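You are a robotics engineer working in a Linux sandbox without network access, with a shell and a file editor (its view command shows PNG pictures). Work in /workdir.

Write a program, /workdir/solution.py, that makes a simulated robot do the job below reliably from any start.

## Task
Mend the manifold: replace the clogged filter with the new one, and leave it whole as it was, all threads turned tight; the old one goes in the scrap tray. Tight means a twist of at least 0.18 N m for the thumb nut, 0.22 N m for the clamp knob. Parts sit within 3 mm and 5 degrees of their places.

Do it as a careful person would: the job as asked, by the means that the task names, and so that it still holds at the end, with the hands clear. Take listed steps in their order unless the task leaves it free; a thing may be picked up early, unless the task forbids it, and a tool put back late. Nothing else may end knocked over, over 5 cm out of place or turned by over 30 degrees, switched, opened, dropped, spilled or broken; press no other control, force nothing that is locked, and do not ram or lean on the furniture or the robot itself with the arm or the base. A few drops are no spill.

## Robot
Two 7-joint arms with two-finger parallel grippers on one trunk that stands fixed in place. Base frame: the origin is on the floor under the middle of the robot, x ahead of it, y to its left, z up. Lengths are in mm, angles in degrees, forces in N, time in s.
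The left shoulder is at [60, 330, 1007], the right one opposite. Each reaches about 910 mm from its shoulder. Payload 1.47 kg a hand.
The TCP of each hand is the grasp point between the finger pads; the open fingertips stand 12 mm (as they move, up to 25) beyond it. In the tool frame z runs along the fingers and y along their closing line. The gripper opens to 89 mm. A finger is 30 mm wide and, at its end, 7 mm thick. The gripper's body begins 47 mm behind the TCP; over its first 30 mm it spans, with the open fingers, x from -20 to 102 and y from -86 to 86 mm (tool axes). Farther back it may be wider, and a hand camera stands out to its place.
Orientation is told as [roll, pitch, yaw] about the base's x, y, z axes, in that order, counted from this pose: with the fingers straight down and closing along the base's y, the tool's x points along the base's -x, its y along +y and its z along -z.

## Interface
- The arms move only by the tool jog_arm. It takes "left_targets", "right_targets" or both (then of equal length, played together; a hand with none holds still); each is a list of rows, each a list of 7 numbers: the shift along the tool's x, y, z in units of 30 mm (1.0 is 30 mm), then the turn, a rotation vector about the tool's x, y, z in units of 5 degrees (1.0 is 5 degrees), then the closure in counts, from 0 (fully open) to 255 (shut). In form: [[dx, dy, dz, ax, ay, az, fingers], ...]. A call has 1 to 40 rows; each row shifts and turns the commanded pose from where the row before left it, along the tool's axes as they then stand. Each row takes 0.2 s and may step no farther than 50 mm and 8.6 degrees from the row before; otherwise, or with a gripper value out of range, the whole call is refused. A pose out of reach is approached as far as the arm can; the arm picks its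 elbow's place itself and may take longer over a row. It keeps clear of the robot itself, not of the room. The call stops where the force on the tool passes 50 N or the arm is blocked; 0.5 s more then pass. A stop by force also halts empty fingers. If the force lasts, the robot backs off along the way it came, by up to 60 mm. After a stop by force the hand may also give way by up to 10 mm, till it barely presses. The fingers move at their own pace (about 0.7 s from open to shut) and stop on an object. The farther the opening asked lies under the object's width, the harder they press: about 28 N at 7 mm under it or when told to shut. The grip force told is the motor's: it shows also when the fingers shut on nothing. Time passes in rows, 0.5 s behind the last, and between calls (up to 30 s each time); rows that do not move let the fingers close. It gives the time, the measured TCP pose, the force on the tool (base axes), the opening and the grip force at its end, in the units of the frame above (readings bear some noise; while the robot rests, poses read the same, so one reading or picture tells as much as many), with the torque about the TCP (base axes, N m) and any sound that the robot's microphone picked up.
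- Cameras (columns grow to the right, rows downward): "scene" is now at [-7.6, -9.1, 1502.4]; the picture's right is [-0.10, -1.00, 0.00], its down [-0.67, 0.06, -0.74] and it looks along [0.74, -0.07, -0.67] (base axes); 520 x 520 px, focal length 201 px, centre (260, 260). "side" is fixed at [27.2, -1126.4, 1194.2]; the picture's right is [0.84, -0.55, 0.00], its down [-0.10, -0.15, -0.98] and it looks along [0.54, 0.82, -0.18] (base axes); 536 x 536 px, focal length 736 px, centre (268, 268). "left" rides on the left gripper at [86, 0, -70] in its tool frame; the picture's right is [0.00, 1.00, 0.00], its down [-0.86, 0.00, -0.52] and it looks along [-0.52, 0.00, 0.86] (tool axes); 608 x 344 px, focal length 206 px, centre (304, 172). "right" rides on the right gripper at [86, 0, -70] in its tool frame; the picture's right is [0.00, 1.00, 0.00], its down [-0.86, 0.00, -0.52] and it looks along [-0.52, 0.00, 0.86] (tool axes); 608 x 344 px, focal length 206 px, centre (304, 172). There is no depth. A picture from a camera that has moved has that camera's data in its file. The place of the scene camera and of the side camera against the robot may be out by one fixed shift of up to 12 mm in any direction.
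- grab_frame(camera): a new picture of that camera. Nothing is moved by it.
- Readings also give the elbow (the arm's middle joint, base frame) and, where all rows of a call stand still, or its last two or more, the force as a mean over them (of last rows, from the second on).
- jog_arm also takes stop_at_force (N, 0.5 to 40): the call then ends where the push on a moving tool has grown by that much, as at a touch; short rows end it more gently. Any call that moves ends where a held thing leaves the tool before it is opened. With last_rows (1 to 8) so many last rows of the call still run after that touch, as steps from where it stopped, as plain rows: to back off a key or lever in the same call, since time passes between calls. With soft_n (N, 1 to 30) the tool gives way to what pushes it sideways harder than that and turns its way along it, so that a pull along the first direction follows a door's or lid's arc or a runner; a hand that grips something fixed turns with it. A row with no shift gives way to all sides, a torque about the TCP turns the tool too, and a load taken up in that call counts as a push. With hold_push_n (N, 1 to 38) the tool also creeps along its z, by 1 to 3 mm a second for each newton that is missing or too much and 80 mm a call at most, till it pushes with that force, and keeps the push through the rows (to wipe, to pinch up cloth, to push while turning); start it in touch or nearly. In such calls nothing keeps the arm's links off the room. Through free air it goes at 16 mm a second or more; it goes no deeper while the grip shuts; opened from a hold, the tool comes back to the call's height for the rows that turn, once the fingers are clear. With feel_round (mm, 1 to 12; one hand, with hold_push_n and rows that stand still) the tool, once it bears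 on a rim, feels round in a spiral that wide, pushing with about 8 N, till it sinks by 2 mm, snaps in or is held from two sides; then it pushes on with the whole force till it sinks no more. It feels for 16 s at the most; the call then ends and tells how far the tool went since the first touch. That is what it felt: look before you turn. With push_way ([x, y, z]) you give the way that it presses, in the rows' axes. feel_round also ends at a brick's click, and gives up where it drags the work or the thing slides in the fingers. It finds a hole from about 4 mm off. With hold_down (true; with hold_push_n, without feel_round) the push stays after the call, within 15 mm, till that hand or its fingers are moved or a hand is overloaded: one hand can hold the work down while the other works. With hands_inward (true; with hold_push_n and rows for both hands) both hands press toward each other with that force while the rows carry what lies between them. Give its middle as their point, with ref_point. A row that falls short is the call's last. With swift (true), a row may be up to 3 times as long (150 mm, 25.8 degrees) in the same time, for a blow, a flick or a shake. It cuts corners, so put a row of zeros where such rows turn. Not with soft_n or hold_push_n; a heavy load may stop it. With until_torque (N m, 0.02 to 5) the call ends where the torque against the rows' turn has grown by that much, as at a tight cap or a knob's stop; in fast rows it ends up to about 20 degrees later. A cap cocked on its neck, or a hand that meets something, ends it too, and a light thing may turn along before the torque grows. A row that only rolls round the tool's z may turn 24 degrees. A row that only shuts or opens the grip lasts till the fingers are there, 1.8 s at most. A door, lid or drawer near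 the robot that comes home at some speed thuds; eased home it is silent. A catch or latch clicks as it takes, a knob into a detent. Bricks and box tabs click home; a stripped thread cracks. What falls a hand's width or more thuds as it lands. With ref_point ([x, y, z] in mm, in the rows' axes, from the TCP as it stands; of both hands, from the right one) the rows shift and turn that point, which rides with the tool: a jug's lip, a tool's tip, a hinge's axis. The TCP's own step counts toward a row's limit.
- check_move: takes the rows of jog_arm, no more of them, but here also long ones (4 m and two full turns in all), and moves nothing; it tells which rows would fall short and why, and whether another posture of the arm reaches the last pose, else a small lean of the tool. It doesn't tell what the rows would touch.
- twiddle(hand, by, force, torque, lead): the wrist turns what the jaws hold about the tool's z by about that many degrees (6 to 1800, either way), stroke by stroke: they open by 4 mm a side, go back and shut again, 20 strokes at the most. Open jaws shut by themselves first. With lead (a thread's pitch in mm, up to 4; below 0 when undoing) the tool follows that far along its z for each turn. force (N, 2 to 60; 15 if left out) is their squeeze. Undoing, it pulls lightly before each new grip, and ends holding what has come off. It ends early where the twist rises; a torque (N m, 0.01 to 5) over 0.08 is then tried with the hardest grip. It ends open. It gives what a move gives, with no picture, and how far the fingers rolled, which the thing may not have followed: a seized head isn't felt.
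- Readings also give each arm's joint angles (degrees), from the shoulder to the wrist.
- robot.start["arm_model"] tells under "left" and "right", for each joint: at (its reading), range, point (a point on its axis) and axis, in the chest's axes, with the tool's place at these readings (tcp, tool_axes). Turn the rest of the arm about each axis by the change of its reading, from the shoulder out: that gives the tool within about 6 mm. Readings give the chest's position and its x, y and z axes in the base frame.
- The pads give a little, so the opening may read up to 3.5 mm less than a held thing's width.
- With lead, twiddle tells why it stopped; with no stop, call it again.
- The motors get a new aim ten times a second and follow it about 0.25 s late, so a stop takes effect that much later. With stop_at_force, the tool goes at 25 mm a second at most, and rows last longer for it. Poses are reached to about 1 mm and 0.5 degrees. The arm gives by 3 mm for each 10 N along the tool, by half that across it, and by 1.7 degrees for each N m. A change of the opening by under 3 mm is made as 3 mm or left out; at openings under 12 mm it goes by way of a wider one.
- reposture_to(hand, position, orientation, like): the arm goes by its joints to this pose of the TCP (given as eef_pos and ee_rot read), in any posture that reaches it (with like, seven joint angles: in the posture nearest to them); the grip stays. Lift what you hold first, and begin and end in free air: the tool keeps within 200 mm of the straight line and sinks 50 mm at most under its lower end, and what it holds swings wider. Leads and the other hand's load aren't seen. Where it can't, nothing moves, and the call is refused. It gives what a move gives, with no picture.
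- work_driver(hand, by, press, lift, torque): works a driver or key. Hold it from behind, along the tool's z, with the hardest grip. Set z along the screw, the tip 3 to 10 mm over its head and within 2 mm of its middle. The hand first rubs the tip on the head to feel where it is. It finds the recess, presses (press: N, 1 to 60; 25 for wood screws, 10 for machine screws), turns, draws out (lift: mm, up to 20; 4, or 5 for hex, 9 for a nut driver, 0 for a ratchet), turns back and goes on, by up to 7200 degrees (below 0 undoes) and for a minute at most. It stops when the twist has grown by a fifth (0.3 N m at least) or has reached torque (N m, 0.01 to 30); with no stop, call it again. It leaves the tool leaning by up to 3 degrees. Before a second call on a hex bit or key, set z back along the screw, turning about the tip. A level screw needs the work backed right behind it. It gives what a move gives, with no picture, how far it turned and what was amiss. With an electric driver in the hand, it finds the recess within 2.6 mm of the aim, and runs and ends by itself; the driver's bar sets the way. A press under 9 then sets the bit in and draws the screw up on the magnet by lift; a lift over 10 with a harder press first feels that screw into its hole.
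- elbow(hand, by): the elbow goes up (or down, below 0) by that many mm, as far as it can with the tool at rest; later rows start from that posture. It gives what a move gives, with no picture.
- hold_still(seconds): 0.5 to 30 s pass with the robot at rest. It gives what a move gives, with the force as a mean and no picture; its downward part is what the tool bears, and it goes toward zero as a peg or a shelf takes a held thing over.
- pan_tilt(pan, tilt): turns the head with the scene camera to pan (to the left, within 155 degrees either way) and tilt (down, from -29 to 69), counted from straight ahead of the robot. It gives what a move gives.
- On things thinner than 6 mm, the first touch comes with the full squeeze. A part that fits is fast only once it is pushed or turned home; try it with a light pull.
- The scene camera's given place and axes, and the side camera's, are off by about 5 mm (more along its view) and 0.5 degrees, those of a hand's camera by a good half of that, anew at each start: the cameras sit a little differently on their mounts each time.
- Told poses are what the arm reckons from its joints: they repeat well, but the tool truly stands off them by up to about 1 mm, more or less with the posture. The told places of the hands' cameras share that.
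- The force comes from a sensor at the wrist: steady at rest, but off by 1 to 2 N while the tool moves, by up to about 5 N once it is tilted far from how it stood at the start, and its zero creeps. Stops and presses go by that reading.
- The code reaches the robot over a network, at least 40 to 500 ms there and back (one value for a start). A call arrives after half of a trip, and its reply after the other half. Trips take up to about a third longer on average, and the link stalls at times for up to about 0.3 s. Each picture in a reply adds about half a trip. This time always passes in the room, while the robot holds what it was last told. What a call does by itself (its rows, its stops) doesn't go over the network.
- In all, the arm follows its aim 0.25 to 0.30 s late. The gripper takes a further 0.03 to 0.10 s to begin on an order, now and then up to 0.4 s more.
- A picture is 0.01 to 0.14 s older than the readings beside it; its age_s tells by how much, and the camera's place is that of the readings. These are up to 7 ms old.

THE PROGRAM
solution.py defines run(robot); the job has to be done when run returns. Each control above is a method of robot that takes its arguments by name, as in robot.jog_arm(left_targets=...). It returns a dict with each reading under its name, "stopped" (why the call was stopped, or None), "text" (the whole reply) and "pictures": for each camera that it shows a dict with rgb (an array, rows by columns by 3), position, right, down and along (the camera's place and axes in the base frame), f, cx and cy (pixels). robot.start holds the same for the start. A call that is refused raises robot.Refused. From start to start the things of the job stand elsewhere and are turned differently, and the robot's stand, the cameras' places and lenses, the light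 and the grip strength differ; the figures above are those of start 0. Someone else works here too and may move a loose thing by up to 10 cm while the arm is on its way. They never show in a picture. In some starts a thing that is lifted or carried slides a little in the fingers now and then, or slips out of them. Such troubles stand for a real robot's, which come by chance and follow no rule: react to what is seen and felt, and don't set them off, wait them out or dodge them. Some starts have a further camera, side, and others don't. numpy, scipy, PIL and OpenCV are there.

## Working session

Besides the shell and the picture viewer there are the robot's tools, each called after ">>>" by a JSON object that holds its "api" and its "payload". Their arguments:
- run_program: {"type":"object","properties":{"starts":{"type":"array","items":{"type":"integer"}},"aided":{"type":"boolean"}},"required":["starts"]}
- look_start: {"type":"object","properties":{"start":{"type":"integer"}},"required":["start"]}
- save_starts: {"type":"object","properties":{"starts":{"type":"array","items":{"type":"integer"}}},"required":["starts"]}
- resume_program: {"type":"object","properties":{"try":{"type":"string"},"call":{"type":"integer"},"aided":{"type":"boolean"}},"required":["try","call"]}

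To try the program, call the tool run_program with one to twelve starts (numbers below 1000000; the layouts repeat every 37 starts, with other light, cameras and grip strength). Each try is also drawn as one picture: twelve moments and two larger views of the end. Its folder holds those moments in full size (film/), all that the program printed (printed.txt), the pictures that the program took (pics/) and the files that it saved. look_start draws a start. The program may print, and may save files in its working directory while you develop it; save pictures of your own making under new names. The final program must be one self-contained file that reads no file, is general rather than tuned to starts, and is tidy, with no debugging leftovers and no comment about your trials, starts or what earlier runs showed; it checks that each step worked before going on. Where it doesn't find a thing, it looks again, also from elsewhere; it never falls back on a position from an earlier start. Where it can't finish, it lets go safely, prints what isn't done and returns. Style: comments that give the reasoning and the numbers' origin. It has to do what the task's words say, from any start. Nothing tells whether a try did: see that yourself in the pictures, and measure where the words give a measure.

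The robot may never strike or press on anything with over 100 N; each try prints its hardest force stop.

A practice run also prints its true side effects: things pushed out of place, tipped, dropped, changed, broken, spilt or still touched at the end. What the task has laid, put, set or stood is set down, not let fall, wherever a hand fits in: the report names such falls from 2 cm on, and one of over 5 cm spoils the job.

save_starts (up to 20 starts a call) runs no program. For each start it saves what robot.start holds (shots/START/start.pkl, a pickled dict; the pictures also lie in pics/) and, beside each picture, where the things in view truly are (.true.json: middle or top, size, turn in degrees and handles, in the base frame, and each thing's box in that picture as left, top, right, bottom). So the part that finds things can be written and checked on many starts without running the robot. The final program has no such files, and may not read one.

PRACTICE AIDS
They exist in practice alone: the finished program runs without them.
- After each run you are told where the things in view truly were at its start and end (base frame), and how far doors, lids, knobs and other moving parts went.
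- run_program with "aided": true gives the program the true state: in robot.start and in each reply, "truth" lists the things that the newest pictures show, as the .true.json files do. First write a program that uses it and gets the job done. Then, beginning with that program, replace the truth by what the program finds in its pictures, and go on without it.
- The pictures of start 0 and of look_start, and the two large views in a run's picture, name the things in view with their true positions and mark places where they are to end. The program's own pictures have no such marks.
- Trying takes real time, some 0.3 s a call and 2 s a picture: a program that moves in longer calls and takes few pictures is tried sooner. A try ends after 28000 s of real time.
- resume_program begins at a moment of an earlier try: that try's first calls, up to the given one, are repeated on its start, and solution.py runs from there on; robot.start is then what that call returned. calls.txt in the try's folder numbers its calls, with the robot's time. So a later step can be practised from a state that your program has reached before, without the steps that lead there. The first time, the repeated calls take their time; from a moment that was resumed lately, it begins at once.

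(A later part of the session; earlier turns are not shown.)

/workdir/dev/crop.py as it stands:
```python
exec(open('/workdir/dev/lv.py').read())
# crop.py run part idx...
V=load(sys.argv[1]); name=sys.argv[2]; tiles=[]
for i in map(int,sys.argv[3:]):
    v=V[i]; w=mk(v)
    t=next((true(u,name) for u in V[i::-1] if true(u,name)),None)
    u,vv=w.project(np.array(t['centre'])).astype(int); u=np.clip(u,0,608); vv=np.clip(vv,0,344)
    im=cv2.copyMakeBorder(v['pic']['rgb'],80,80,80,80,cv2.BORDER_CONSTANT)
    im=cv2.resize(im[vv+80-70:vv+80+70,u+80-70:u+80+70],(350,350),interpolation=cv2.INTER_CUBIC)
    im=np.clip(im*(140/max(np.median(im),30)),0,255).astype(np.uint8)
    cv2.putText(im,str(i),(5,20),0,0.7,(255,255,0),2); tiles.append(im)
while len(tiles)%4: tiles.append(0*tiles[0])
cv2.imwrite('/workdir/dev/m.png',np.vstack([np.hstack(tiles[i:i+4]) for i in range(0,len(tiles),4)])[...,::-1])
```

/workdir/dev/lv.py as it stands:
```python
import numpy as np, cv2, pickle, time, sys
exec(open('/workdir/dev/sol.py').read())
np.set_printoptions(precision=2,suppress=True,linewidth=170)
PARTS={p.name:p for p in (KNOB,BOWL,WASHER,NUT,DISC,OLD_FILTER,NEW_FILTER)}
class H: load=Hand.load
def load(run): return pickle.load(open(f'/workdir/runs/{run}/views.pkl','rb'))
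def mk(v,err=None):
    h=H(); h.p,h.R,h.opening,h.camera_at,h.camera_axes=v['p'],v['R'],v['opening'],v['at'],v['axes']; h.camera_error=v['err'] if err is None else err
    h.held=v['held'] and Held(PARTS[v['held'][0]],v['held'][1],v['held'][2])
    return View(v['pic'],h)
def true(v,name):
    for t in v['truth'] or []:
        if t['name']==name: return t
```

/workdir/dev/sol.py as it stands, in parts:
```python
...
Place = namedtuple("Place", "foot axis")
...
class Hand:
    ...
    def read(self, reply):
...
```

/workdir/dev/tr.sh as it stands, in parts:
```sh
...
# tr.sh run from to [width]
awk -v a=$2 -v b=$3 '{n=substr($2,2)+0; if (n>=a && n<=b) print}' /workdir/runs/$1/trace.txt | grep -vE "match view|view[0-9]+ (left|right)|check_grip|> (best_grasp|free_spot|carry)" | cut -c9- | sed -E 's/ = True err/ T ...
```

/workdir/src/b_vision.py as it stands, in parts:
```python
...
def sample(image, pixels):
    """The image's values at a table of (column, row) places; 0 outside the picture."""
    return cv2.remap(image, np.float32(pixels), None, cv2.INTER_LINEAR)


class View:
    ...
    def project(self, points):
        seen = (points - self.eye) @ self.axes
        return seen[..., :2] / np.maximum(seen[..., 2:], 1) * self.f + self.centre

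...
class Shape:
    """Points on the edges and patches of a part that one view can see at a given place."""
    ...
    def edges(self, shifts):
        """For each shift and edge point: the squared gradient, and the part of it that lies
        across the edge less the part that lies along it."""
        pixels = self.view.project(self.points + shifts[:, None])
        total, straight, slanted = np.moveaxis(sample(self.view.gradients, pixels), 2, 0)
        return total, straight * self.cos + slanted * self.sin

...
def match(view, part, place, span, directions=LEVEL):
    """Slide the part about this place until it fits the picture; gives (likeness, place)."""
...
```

```bash
cd /workdir; grep -n "> bring" runs/063_start71/trace.txt | awk '{$1=$1};1'; grep -E "< survey" runs/063_start71/trace.txt | cut -c1-200; awk '/> bring\(clogged/{f=1} f' runs/063_start71/trace.txt | grep -E "> (locate|take_off|pick|put_in_tray|park|set_down)|< (best_grasp|free_spot|locate|put_in_tray|park|set_down|sight)|! |TRUTH (clog|scrap)|STOP|SOUND" | awk '{$1=$1};1' | cut -c1-150 | head -40
```

```text
69: 63.0 #42 > bring(clamp knob,fn,None)
156: 180.4 #107 > bring(fiber washer,fn,None)
285: 262.9 #163 > bring(filter bowl,fn,None)
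330: 296.8 #184 > bring(thumb nut,fn,None)
496: 464.9 #281 > bring(end disc,fn,None)
697: 608.5 #367 > bring(clogged filter,fn,fn)
   63.0 #42  < survey = None post [639.61 -49.13 739.94] tray [819.80 252.40 743.94] leaflet ([815.61 -128.00 0.00],[1.00 -0.03 0.00]) edge ([486.97 202.00 0.00],[1.00 -0.00 0.00])
608.5 #367 > take_off(clogged filter,fn)
628.0 #377 TRUTH clogged filter [641.0, -50.0, 938.0] tilt 0
628.0 #377 > park(right,fn)
628.0 #377 < free_spot = ([569.61 -359.13 739.94],([569.26 -359.31 803.90],-153.28,0.00))
636.5 #382 TRUTH clogged filter [570.0, -360.0, 810.0] tilt 0
636.5 #382 > set_down(right,[569.61 -359.13 739.94])
644.9 #386 < set_down = True
644.9 #387 TRUTH clogged filter [570.0, -360.0, 770.0] tilt 0
644.9 #387 < park = True
647.0 #389 < sight = True
647.0 #389 > pick(clogged filter,fn)
647.0 #389 < best_grasp = (left,180,40)
656.6 #394 > locate(clogged filter,trusting=True)
672.3 #403 < locate = None loose middle [569.44 -360.66 769.94] axis [0.00 0.00 1.00]
672.3 #403 > pick(clogged filter,fn)
672.3 #403 < best_grasp = (right,180,0)
697.3 #417 TRUTH clogged filter [570.0, -361.0, 770.0] tilt 0
700.1 #419 TRUTH clogged filter [569.0, -361.0, 810.0] tilt 0
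700.1 #419 > park(right,fn)
700.1 #419 < free_spot = ([569.61 -359.13 739.94],([570.06 -359.16 805.00],-183.28,0.00))
702.2 #421 TRUTH clogged filter [570.0, -360.0, 809.0] tilt 0
702.2 #421 > set_down(right,[569.61 -359.13 739.94])
710.6 #425 < set_down = True
710.6 #426 TRUTH clogged filter [570.0, -360.0, 770.0] tilt 0
710.6 #426 < park = True
712.4 #428 < sight = True
712.4 #428 > pick(clogged filter,fn)
712.4 #428 < best_grasp = (right,180,0)
730.5 #440 TRUTH clogged filter [570.0, -361.0, 770.0] tilt 0
733.1 #442 TRUTH clogged filter [570.0, -361.0, 810.0] tilt 1
733.1 #442 > park(right,fn)
733.1 #442 < free_spot = ([569.61 -359.13 739.94],([569.47 -359.13 805.20],-183.28,0.00))
735.0 #444 TRUTH clogged filter [569.0, -360.0, 810.0] tilt 0
735.0 #444 > set_down(right,[569.61 -359.13 739.94])
743.0 #448 < set_down = True
743.0 #449 TRUTH clogged filter [569.0, -360.0, 770.0] tilt 0
743.0 #449 < park = True
744.6 #451 < sight = True
744.6 #451 > pick(clogged filter,fn)
744.6 #451 < best_grasp = (right,180,0)
```

```bash
cd /workdir; awk '{n=substr($2,2)+0; if (n>=389 && n<=395) print}' runs/063_start71/trace.txt | awk '{$1=$1};1' | sed -E 's/ z [0-9.]+ yaw.* J/ J/' | cut -c1-170; grep -E "TRUTH" runs/063_start71/trace.txt | awk '{n=substr($2,2)+0; if (n<=389) print}' | tac | awk '!s[$4 $5]++' | cut -c1-100
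```

```text
647.0 #389 view63 right
647.0 #389 match view63 thumb nut 0.51 at [600.58 -278.96 739.94] axis [0.00 0.00 1.00] moved [3.12 1.68 0.00]
647.0 #389 match view63 thumb nut 0.52 at [600.56 -279.00 739.94] axis [0.00 0.00 1.00] moved [-0.90 -4.36 0.00]
647.0 #389 match view63 new filter 0.93 at [530.32 -67.22 739.94] axis [0.00 0.00 1.00] moved [4.25 1.79 0.00]
647.0 #389 match view63 fiber washer 0.86 at [691.66 -208.85 739.94] axis [0.00 0.00 1.00] moved [1.81 2.44 0.00]
647.0 #389 match view63 end disc 0.92 at [682.16 -299.17 739.94] axis [0.00 0.00 1.00] moved [1.97 2.29 0.00]
647.0 #389 match view63 clamp knob 0.94 at [591.30 -198.90 739.94] axis [0.00 0.00 1.00] moved [0.18 -1.01 0.00]
647.0 #389 match view63 clogged filter 0.65 at [570.42 -360.09 739.94] axis [0.00 0.00 1.00] moved [1.08 -0.34 0.00]
647.0 #389 < sight = True
647.0 #389 > pick(clogged filter,fn)
647.0 #389 > best_grasp(clogged filter,fn,48)
647.0 #389 < best_grasp = (left,180,40)
648.2 #390 > measure(left,clogged filter,180,40)
650.0 #391 go(right,([450.00 -399.90 1052.10],-180.00,0.00),pace=35) = True err [-0.70 0.30 -0.20] J [-31, -17, 18, 119, 5, 76, -14]
655.4 #392 go(left,([549.02 -331.14 873.94],126.48,40),pace=35) = True err [-1.02 -0.16 -0.64] J [51, 56, 3, 65, -6, 18, 4]
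656.6 #393 go(left,([549.02 -331.14 842.84],126.48,40),pace=35) = True err [-0.72 -0.26 -0.44] J [51, 59, 3, 65, -7, 15, 4]
656.6 #394 view64 left
656.6 #394 match view64 thumb nut 0.21 at [599.61 -279.25 739.94] axis [0.00 0.00 1.00] moved [2.15 1.39 0.00]
656.6 #394 match view64 filter bowl 0.00 at [581.20 93.83 739.94] axis [0.00 0.00 1.00] moved [-8.86 -8.86 0.00]
656.6 #394 match view64 new filter 0.00 at [520.54 -77.00 739.94] axis [0.00 0.00 1.00] moved [-9.78 -9.78 0.00]
656.6 #394 match view64 fiber washer 0.80 at [688.71 -209.72 739.94] axis [0.00 0.00 1.00] moved [-2.96 -0.87 0.00]
656.6 #394 match view64 end disc 0.87 at [680.13 -298.86 739.94] axis [0.00 0.00 1.00] moved [-2.03 0.31 0.00]
656.6 #394 match view64 clamp knob 0.42 at [596.21 -190.00 739.94] axis [0.00 0.00 1.00] moved [4.90 8.90 0.00]
656.6 #394 match view64 clamp knob 0.40 at [667.64 -302.32 739.94] axis [0.00 0.00 1.00] moved [0.34 0.58 0.00]
656.6 #394 match view64 clogged filter 0.50 at [569.24 -357.98 739.94] axis [0.00 0.00 1.00] moved [-1.18 2.10 0.00]
656.6 #394 match view64 clogged filter 0.47 at [569.38 -358.53 739.94] axis [0.00 0.00 1.00] moved [0.96 -2.44 0.00]
656.6 #394 match view64 clogged filter 0.11 at [491.54 -459.26 739.94] axis [0.00 0.00 1.00] moved [-12.89 -11.17 0.00]
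656.6 #394 match view64 clogged filter 0.09 at [492.51 -483.36 739.94] axis [0.00 0.00 1.00] moved [-11.92 6.72 0.00]
656.6 #394 match view64 clogged filter 0.18 at [492.42 -370.25 739.94] axis [0.00 0.00 1.00] moved [-12.00 17.83 0.00]
656.6 #394 match view64 clogged filter 0.23 at [489.43 -308.46 739.94] axis [0.00 0.00 1.00] moved [-14.99 1.63 0.00]
656.6 #394 match view64 clogged filter 0.50 at [569.24 -357.98 739.94] axis [0.00 0.00 1.00] moved [-1.18 2.10 0.00]
656.6 #394 > locate(clogged filter,trusting=True)
  644.9 #387     TRUTH clogged filter [570.0, -360.0, 770.0] tilt 0
  608.5 #367     TRUTH end disc [681.0, -300.0, 743.0] tilt 0
  483.1 #291       TRUTH filter core [640.0, -50.0, 818.0] tilt 0
  464.9 #281     TRUTH thumb nut [600.0, -280.0, 745.0] tilt 0
  296.8 #184     TRUTH filter bowl [590.0, 101.0, 787.0] tilt 0
  262.9 #163     TRUTH fiber washer [690.0, -210.0, 742.0] tilt 180
  180.4 #107     TRUTH clamp knob [590.0, -200.0, 752.0] tilt 0
   15.1 #10     TRUTH leaflet [918.0, -133.0, 873.0] tilt 0
   11.8 #8      TRUTH scrap tray [819.0, 249.0, 755.0] tilt 0
   11.8 #8      TRUTH scrap [819.0, 249.0, 744.0] tilt None
   11.8 #8      TRUTH new filter [529.0, -70.0, 770.0] tilt 0
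   11.8 #8      TRUTH bowl seal [640.0, -50.0, 782.0] tilt 0
```

```bash
cd /workdir; python3 dev/crop.py 063_start71 "clogged filter" 62 63 64 65; cat > dev/t_like.py <<'E'
import pickle,glob,collections,numpy as np,sys
exec(open('/workdir/dev/lv.py').read())
R=collections.defaultdict(list)
for f in sorted(sum((glob.glob(f'/workdir/runs/{a}_*/views.pkl') for a in sys.argv[1:]),[])):
    for i,v in enumerate(pickle.load(open(f,'rb'))):
        if not v['stack']: continue
        kind,name=v['stack'][-1].split(':')
        if kind not in('measure','sight'): continue
        ms=[m for m in v['matches'] if m[0]==name and m[2]==8]; t=true(v,name)
        if ms and t and t['tilt']<3 or ms and t and t['tilt']>177 and name!='clamp knob':
            m=ms[0]
            if np.linalg.norm(np.array(m[1][0])[:2]-t['centre'][:2])<8: R[(kind,name)].append((round(m[4],2),f[-21:-10],i))
for k,a in sorted(R.items()): print(k,len(a),np.percentile([x[0] for x in a],[5,50]),sorted(a)[:4])
E
python3 dev/t_like.py 050 051 052 053 058 063
```

```text
('measure', 'clamp knob') 32 [0.65 0.88] [(np.float64(0.57), '053_start40', 71), (np.float64(0.61), '053_start39', 78), (np.float64(0.68), '053_start44', 71), (np.float64(0.74), '053_start38', 72)]
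('measure', 'clogged filter') 33 [0.72 0.85] [(np.float64(0.5), '063_start71', 64), (np.float64(0.62), '053_start47', 36), (np.float64(0.79), '063_start71', 88), (np.float64(0.8), '063_start71', 67)]
('measure', 'end disc') 48 [0.64 0.85] [(np.float64(0.62), '053_start40', 43), (np.float64(0.62), '053_start41', 43), (np.float64(0.63), '063_start60', 92), (np.float64(0.66), '053_start45', 43)]
('measure', 'fiber washer') 44 [0.85 0.9 ] [(np.float64(0.84), '058_start53', 37), (np.float64(0.85), '053_start39', 20), (np.float64(0.85), '063_start60', 119), (np.float64(0.86), '053_start39', 71)]
('measure', 'filter bowl') 38 [0.78 0.86] [(np.float64(0.67), '063_start65', 111), (np.float64(0.75), '063_start65', 112), (np.float64(0.78), '053_start47', 66), (np.float64(0.8), '053_start37', 58)]
('measure', 'new filter') 47 [0.81 0.87] [(np.float64(0.79), '063_start70', 150), (np.float64(0.8), '063_start70', 140), (np.float64(0.81), '053_start46', 39), (np.float64(0.81), '063_start70', 139)]
('measure', 'thumb nut') 60 [0.7  0.93] [(np.float64(0.62), '063_start60', 49), (np.float64(0.63), '063_start60', 44), (np.float64(0.67), '063_start71', 36), (np.float64(0.7), '058_start53', 50)]
('sight', 'clamp knob') 15 [0.68 0.77] [(np.float64(0.67), '053_start39', 77), (np.float64(0.69), '053_start40', 70), (np.float64(0.69), '053_start44', 70), (np.float64(0.72), '053_start38', 70)]
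('sight', 'clogged filter') 16 [0.58 0.65] [(np.float64(0.57), '063_start71', 115), (np.float64(0.59), '063_start71', 101), (np.float64(0.61), '063_start71', 129), (np.float64(0.62), '063_start71', 122)]
('sight', 'end disc') 17 [0.73 0.85] [(np.float64(0.69), '053_start48', 43), (np.float64(0.74), '053_start48', 56), (np.float64(0.78), '053_start46', 52), (np.float64(0.82), '058_start50', 79)]
('sight', 'fiber washer') 15 [0.88 0.94] [(np.float64(0.87), '053_start39', 70), (np.float64(0.88), '053_start37', 64), (np.float64(0.88), '063_start68', 319), (np.float64(0.9), '053_start46', 73)]
('sight', 'filter bowl') 15 [0.85 0.92] [(np.float64(0.83), '053_start39', 63), (np.float64(0.86), '053_start38', 56), (np.float64(0.88), '053_start46', 66), (np.float64(0.89), '053_start43', 56)]
('sight', 'new filter') 26 [0.93 0.94] [(np.float64(0.92), '063_start64', 52), (np.float64(0.93), '053_start39', 42), (np.float64(0.93), '053_start41', 35), (np.float64(0.93), '058_start50', 50)]
('sight', 'thumb nut') 21 [0.9  0.96] [(np.float64(0.89), '063_start68', 251), (np.float64(0.9), '053_start41', 49), (np.float64(0.9), '053_start44', 49), (np.float64(0.91), '063_start68', 238)]
```

View /workdir/dev/m.png

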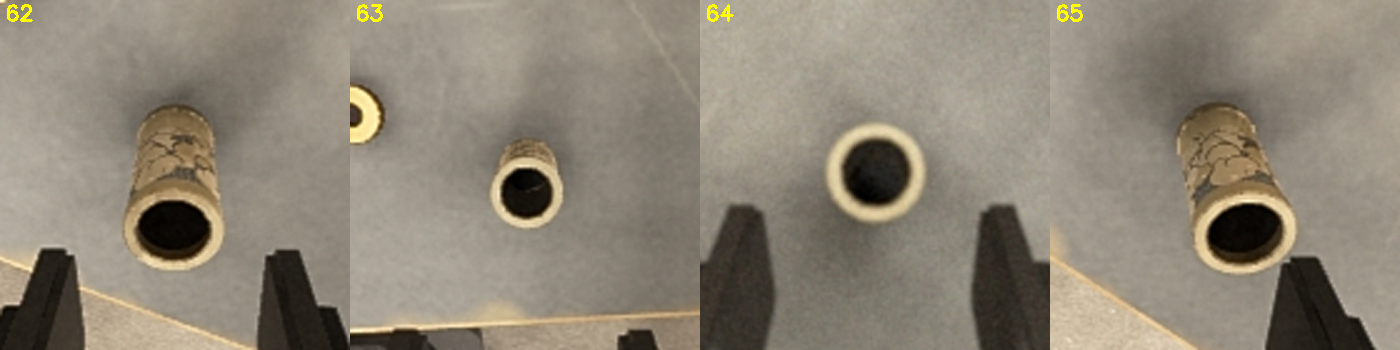

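```bash
cd /workdir; cat > dev/t_parts.py <<'E'
exec(open('/workdir/dev/lv.py').read())
tiles=[]
for a in sys.argv[1:]:
    run,i,name=a.split(':'); v=load(run)[int(i)]; w=mk(v); p=PARTS[name]; m=next(m for m in v['matches'] if m[0]==name)
    l,pl=match(w,p,Place(*m[1]),8); sh=Shape(w,p,pl); tot,ac=sh.edges(np.zeros((1,3)))
    log=np.log(w.rgb+0.1); red,blue=log[...,0]-log[...,1],log[...,2]-log[...,1]
    f=lambda im,q: float(sample(np.ascontiguousarray(im),w.project(q[None])).mean())
    print(a,'%.2f outline %.2f'%(l,(ac/(tot+0.03**2)).mean()),' | '.join('%s n%d %.2f r%.2f b%.2f g%.2f'%(col,len(q),f(w.colours[col],q),f(red,q),f(blue,q),f(w.grey,q)) for q,col in sh.patches if len(q)))
E
python3 dev/t_parts.py "063_start71:64:clogged filter" "063_start71:63:clogged filter" "063_start71:115:clogged filter" "053_start47:36:clogged filter" "063_start71:88:clogged filter" "063_start71:63:thumb nut" "063_start60:49:thumb nut" "063_start60:44:thumb nut" "063_start71:36:thumb nut" "053_start40:43:end disc" "053_start41:43:end disc" "063_start60:92:end disc" "053_start40:71:clamp knob" "053_start39:78:clamp knob" "063_start65:111:filter bowl"
```

```text
063_start71:64:clogged filter 0.50 outline 0.95 beige n16 0.26 r0.03 b-0.12 g1.19
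063_start71:63:clogged filter 0.65 outline 0.93 beige n16 0.45 r0.04 b-0.14 g1.30 | beige n2 1.00 r0.10 b-0.22 g0.83
063_start71:115:clogged filter 0.57 outline 0.92 beige n16 0.35 r0.04 b-0.13 g1.34 | beige n2 1.00 r0.11 b-0.22 g0.82
053_start47:36:clogged filter 0.62 outline 0.85 beige n16 0.37 r0.05 b-0.12 g1.38 | beige n5 0.15 r0.04 b-0.08 g0.71 | beige n5 0.95 r0.08 b-0.19 g0.90
063_start71:88:clogged filter 0.79 outline 0.75 beige n16 0.78 r0.08 b-0.15 g1.00 | beige n6 0.83 r0.08 b-0.16 g0.72 | beige n6 1.00 r0.11 b-0.24 g0.70
063_start71:63:thumb nut 0.51 outline 0.95 brass n16 0.18 r0.04 b-0.33 g1.47 | brass n5 0.43 r0.14 b-0.35 g0.58 | brass n5 0.43 r0.14 b-0.35 g0.58
063_start60:49:thumb nut 0.62 outline 0.95 brass n16 0.40 r0.08 b-0.36 g1.62
063_start60:44:thumb nut 0.63 outline 0.94 brass n16 0.43 r0.08 b-0.37 g1.60
063_start71:36:thumb nut 0.67 outline 0.94 brass n16 0.10 r0.03 b-0.28 g1.58 | brass n6 0.98 r0.30 b-0.62 g0.25 | brass n6 0.98 r0.30 b-0.62 g0.25
053_start40:43:end disc 0.62 outline 0.85 black n16 0.05 r0.02 b0.00 g0.61 | black n6 1.00 r0.05 b-0.10 g0.11 | black n6 1.00 r0.05 b-0.10 g0.11
053_start41:43:end disc 0.62 outline 0.86 black n16 0.03 r0.02 b0.01 g0.66 | black n6 1.00 r0.06 b-0.05 g0.13 | black n6 1.00 r0.06 b-0.05 g0.13
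063_start60:92:end disc 0.63 outline 0.88 black n16 0.04 r0.02 b-0.01 g0.69 | black n6 1.00 r0.02 b-0.05 g0.15 | black n6 1.00 r0.02 b-0.05 g0.15
053_start40:71:clamp knob 0.74 outline 0.86 black n16 0.01 r0.04 b-0.02 g0.55 | yellow n16 1.00 r0.06 b-0.43 g1.45 | black n6 1.00 r0.03 b-0.06 g0.19 | black n7 0.94 r0.03 b-0.05 g0.23
053_start39:78:clamp knob 0.73 outline 0.82 black n16 0.07 r0.04 b-0.01 g0.58 | yellow n16 1.00 r0.07 b-0.49 g1.44 | black n6 1.00 r0.03 b-0.05 g0.24 | black n7 0.94 r0.04 b-0.03 g0.28
063_start65:111:filter bowl 0.67 outline 0.49 green n5 0.78 r-0.03 b-0.21 g0.70 | green n5 0.88 r-0.03 b-0.23 g0.70 | black n16 0.96 r0.01 b0.01 g0.50
```

```bash
cd /workdir; for r in 65 68 70 72 62; do echo "== $r"; grep -B1 -E "! go\(.*Mishap" runs/063_start$r/trace.txt | grep -v "^--" | awk '{$1=""};1' | awk '{$1=$1};1' | sed -E 's/ = (True|False) err/ /; s/ z [0-9.]+ yaw -?[0-9]+ F .* J/ J/; s/\.[0-9][0-9]//g; s/Mishap the (left|right) arm//' | cut -c1-150; grep -E "STOP" runs/063_start$r/trace.txt | grep -v "left the tool" | cut -c1-260; done
```

```text
== 65
#246 go(left,([823 204 934],118,40),pace=35)  [0 -0 0] J [151, -73, -106, 54, -39, 57, -47]
#247 ! go(left,([635 -1 934],107,0),pace=35)  fell short of a pose
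#549 go(left,([601 410 941],188,62),pace=35)  [0 -0 0] J [81, -29, -91, 134, -149, 22, 124]
#550 ! go(left,([640 -0 941],15,0),pace=35)  fell short of a pose
#792 > set_down(right,[680 -190 740])
#793 ! go(right,([677 -179 804],-257,62),pace=5,touch=6)  fell short of a pose
#794 > leave(right,new filter,([675 -186 746],[0 -0 0]))
#796 ! go(right,([674 -186 829],-257,54),pace=10)  fell short of a pose
== 68
#285 view60 left
#286 ! go(left,([627 -16 934],121,0),pace=35)  fell short of a pose
#359 go(right,([623 8 934],-106,0),pace=35)  [1 -2 0] J [175, -68, -93, 60, -69, 96, -16]
#360 ! go(right,([665 -35 934],-166,0),pace=35)  fell short of a pose
#440 view102 left
#441 ! go(left,([626 -13 937],121,0),pace=35)  fell short of a pose
== 70
#171 go(right,([639 -93 933],-115,0),pace=35)  [-0 0 -0] J [0, 36, 30, 76, -18, 72, -32]
#172 ! go(right,([639 -93 880],-115,0),pace=35)  fell short of a pose
#177 STOP stopped in row 3 (right hand): the held thing left the tool; the commanded pose is now the measured one
#177 ! go(right,([450 -400 1052],-115,0),bound=True)  was stopped on its way
#260 go(right,([632 -110 931],-186,0),pace=35)  [-0 0 -0] J [58, 42, -54, 80, 34, 75, 8]
#261 ! go(right,([632 -110 873],-186,0),pace=35)  fell short of a pose
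== 72
#197 go(right,([618 -50 931],-196,0),pace=35)  [-0 -0 -0] J [21, 32, 7, 78, -4, 69, 45]
#198 ! go(right,([618 -50 878],-196,0),pace=35)  fell short of a pose
#325 view60 left
#326 ! go(left,([626 -8 937],121,0),pace=35)  fell short of a pose
== 62
#421 go(right,([639 -207 887],-210,0),pace=35)  [0 -0 0] J [156, -35, -135, 91, -27, 63, 59]
#422 ! go(right,([666 -152 887],-104,-30),pace=35)  fell short of a pose
```

```bash
cd /workdir; python3 - <<'E'
import re,glob,numpy as np
A=[]
for f in glob.glob('/workdir/runs/06[13]_*/trace.txt'):
    for l in open(f):
        if 'INJECT' in l or 'locate' in l: break
        m=re.search(r'go\((left|right).* J \[(.*)\]',l)
        if m and m[2]: A.append(eval('['+m[2]+']'))
A=np.array(A); print(len(A)); print(A.min(0)); print(A.max(0))
import pickle; print(pickle.load(open('/workdir/shots/0/start.pkl','rb'))['arm_model']['left']['range'])
E
for r in "62 new filter 303" "63 fiber washer 179" "67 fiber washer 119" "61 fiber washer 119"; do set -- $r; echo "== $r"; awk -v a=$4 '{n=substr($2,2)+0; if (n>=a) print}' runs/063_start$1/trace.txt | grep -E "< (best_grasp|locate)|TRUTH ($2 $3|scrap t|bowl seal)|grip\(|touch=[0-9]+\) = False|! go|! best" | grep -v check_grip| awk '{$1=""};1' | awk '{$1=$1};1' | sed -E 's/ z [0-9.]+ yaw -?[0-9]+//; s/ J .*//; s/(\.[0-9])[0-9]/\1/g; s/ M -?[0-9.]+//; s/ err \[[^]]*\]//' | cut -c1-120 | head -16; done
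```

```text
869
[ -31  -20  -63   36  -36   35 -146]
[ 57  62  53 131  46  92 136]
[[-175.0, 175.0], [-116.0, 118.0], [-175.0, 175.0], [-3.0, 181.0], [-175.0, 175.0], [-95.0, 178.0], [-175.0, 175.0]]
== 62 new filter 303
#311 TRUTH new filter [657.0, -177.0, 760.0] tilt 78
#315 < locate = None loose middle [657.5 -178.3 762.2] axis [0.3 0.9 0.1]
#315 < best_grasp = (right,120,-30)
#320 go(right,([666.3 -152.8 783.7],-104.2,-30),pace=3,touch=6) = False F [-0.1 -0.3 1.3] w 47.6 g 0.2
#332 < locate = None loose middle [657.7 -177.9 761.7] axis [0.3 0.9 0.2]
#332 < best_grasp = (left,120,40)
#338 go(left,([666.0 -150.2 782.3],80.9,40),pace=3,touch=6) = False F [-0.4 -0.4 0.8] w 47.9 g 0.1
#351 < locate = None loose middle [657.6 -178.3 762.5] axis [0.3 0.9 0.1]
#351 < best_grasp = (right,120,-30)
#362 < locate = None loose middle [657.6 -177.8 762.0] axis [0.3 0.9 0.2]
#362 < best_grasp = (left,120,40)
#368 go(left,([665.9 -150.1 782.6],81.0,40),pace=3,touch=6) = False F [-1.0 0.5 1.1] w 47.9 g 0.1
#381 < locate = None loose middle [657.6 -177.6 762.0] axis [0.3 0.9 0.2]
#381 < best_grasp = (left,120,40)
#387 go(left,([665.9 -149.9 782.6],81.0,40),pace=3,touch=6) = False F [-0.6 0.1 0.2] w 47.9 g 0.0
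#400 < locate = None loose middle [657.8 -177.4 762.4] axis [0.3 0.9 0.2]
== 63 fiber washer 179
#192 TRUTH fiber washer [722.0, 221.0, 751.0] tilt 90
#247 < locate = None loose middle [587.0 329.0 756.7] axis [0.9 -0.3 0.2]
#247 < best_grasp = (left,150,-30)
#251 go(left,([592.4 325.8 780.1],149.8,-30),pace=3,touch=6) = False F [-0.1 0.6 -0.7] w 42.5 g 0.1
#259 TRUTH fiber washer [723.0, 219.0, 751.0] tilt 90
#259 TRUTH scrap tray [662.0, 280.0, 755.0] tilt 0
#277 < locate = None loose middle [723.0 219.7 751.5] axis [0.6 -0.7 0.0]
#277 < best_grasp = (left,135,-10)
#281 go(left,([725.1 216.9 775.1],125.5,-10),pace=3,touch=6) = False F [-0.8 0.2 1.2] w 42.5 g 0.1
#293 < locate = None loose middle [722.9 219.3 751.5] axis [0.6 -0.7 0.0]
#293 < best_grasp = (left,135,30)
#298 go(left,([719.8 223.7 775.1],125.5,30),pace=3,touch=6) = False F [0.3 -0.1 0.5] w 42.5 g 0.6
#306 TRUTH scrap tray [661.0, 280.0, 755.0] tilt 0
#310 < locate = None loose middle [723.0 219.8 751.5] axis [0.7 -0.7 -0.0]
#310 < best_grasp = (left,135,-10)
#315 go(left,([725.1 217.0 775.1],125.5,-10),pace=3,touch=6) = False F [0.0 0.4 2.6] w 42.5 g 1.1
== 67 fiber washer 119
#128 TRUTH fiber washer [695.0, -133.0, 745.0] tilt 14
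#141 < locate = None loose middle [695.5 -133.0 741.4] axis [0.0 0.0 1.0]
#141 < best_grasp = (right,225,0)
#152 go(right,([694.1 -132.8 769.8],-207.7,0),pace=3,touch=6) = False F [-0.1 0.1 0.2] w 41.7 g 0.1
#164 < locate = None loose middle [695.3 -133.0 741.4] axis [0.0 0.0 1.0]
#164 < best_grasp = (right,60,0)
#182 < locate = None loose middle [695.4 -132.9 741.4] axis [0.0 0.0 1.0]
#182 < best_grasp = (right,225,0)
#193 go(right,([694.2 -133.1 769.8],-207.7,0),pace=3,touch=6) = False F [0.0 0.2 0.3] w 41.7 g 0.1
#205 < locate = None loose middle [695.3 -133.0 741.4] axis [0.0 0.0 1.0]
#205 < best_grasp = (left,195,20)
#216 go(left,([695.0 -133.3 773.4],158.8,20),pace=3,touch=6) = False F [-0.5 0.4 1.1] w 42.0 g 0.1
#230 < locate = None loose middle [695.6 -133.3 741.4] axis [0.0 0.0 1.0]
#230 < best_grasp = (right,240,20)
#238 go(right,([693.4 -132.6 773.4],-222.7,20),pace=3,touch=6) = False F [0.3 0.2 0.6] w 41.7 g 0.1
#250 < locate = None loose middle [695.4 -133.0 741.4] axis [0.0 0.0 1.0]
== 61 fiber washer 119
#128 TRUTH fiber washer [961.0, -2338.0, 11.0] tilt 90
#202 < locate = None loose middle [773.0 228.7 750.8] axis [-0.8 0.4 0.0]
#202 < best_grasp = (left,165,20)
#205 go(left,([767.5 231.1 773.9],156.9,20),pace=3,touch=6) = False F [0.1 0.2 0.8] w 41.5 g 0.0
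#213 TRUTH scrap tray [750.0, 289.0, 755.0] tilt 0
#224 < locate = None loose middle [818.8 305.1 750.8] axis [-0.9 0.4 0.0]
#224 < best_grasp = (left,165,20)
#227 go(left,([813.1 306.9 773.9],163.1,20),pace=3,touch=6) = False F [-0.2 -0.6 2.0] w 41.5 g 0.0
#235 < locate = None loose middle [813.1 296.4 750.8] axis [-0.8 0.4 0.0]
#235 < best_grasp = (left,165,40)
#238 go(left,([805.5 298.9 774.0],162.4,40),pace=3,touch=6) = False F [0.2 0.0 1.3] w 41.5 g 0.1
#244 TRUTH scrap tray [751.0, 289.0, 755.0] tilt 0
#246 < locate = None loose middle [818.8 303.6 750.8] axis [-0.9 0.3 0.0]
#246 < best_grasp = (left,150,60)
#250 go(left,([807.3 310.7 770.7],148.0,60),pace=3,touch=6) = False F [0.0 -0.9 1.2] w 41.5 g 0.1
#258 < locate = None loose middle [821.9 308.6 750.8] axis [-0.9 0.4 0.0]
```

```bash
cd /workdir; ls; ls src dev; wc -l src/*.py; cat dev/build.sh
```

```text
dev
pics
runs
shots
solution.py
src
src_v1
src_v2
start0
dev:
build.sh
c.png
c1.py
c2.py
c3.py
c4.py
c5.py
c6.py
c7.py
cal1.py
cal2.py
cal3.py
crop.py
drop.py
e1.py
e2.py
ed.py
exp_lib.py
exp_thread.py
fit.py
held.py
hook.py
inject.py
lib0.py
lv.py
m.png
mkresume.py
mont.py
mv.py
off.py
prof.py
sheet.py
sol.py
st.py
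sv.py
t.py
t1.py
t2.py
t3.py
t4.py
t_exam.py
t_fit.py
t_like.py
t_meas.py
t_notice.py
t_parts.py
t_rematch.py
t_slide.py
t_survey.py
tab.py
tl.sh
tr.sh
tw.py
tw2.py
zz.py

src:
a_head.py
b_vision.py
c_hand.py
d_bench.py
e_scout.py
f_job.py
  146 src/a_head.py
  307 src/b_vision.py
  291 src/c_hand.py
  184 src/d_bench.py
  234 src/e_scout.py
  422 src/f_job.py
 1584 total
#!/bin/bash
cd /workdir
cat src/*.py > dev/sol.py
if [ "$1" = final ]; then cp dev/sol.py solution.py; else cat dev/sol.py dev/hook.py $1 > solution.py; fi
python3 -c "exec(open('solution.py').read())" && wc -l dev/sol.py
```

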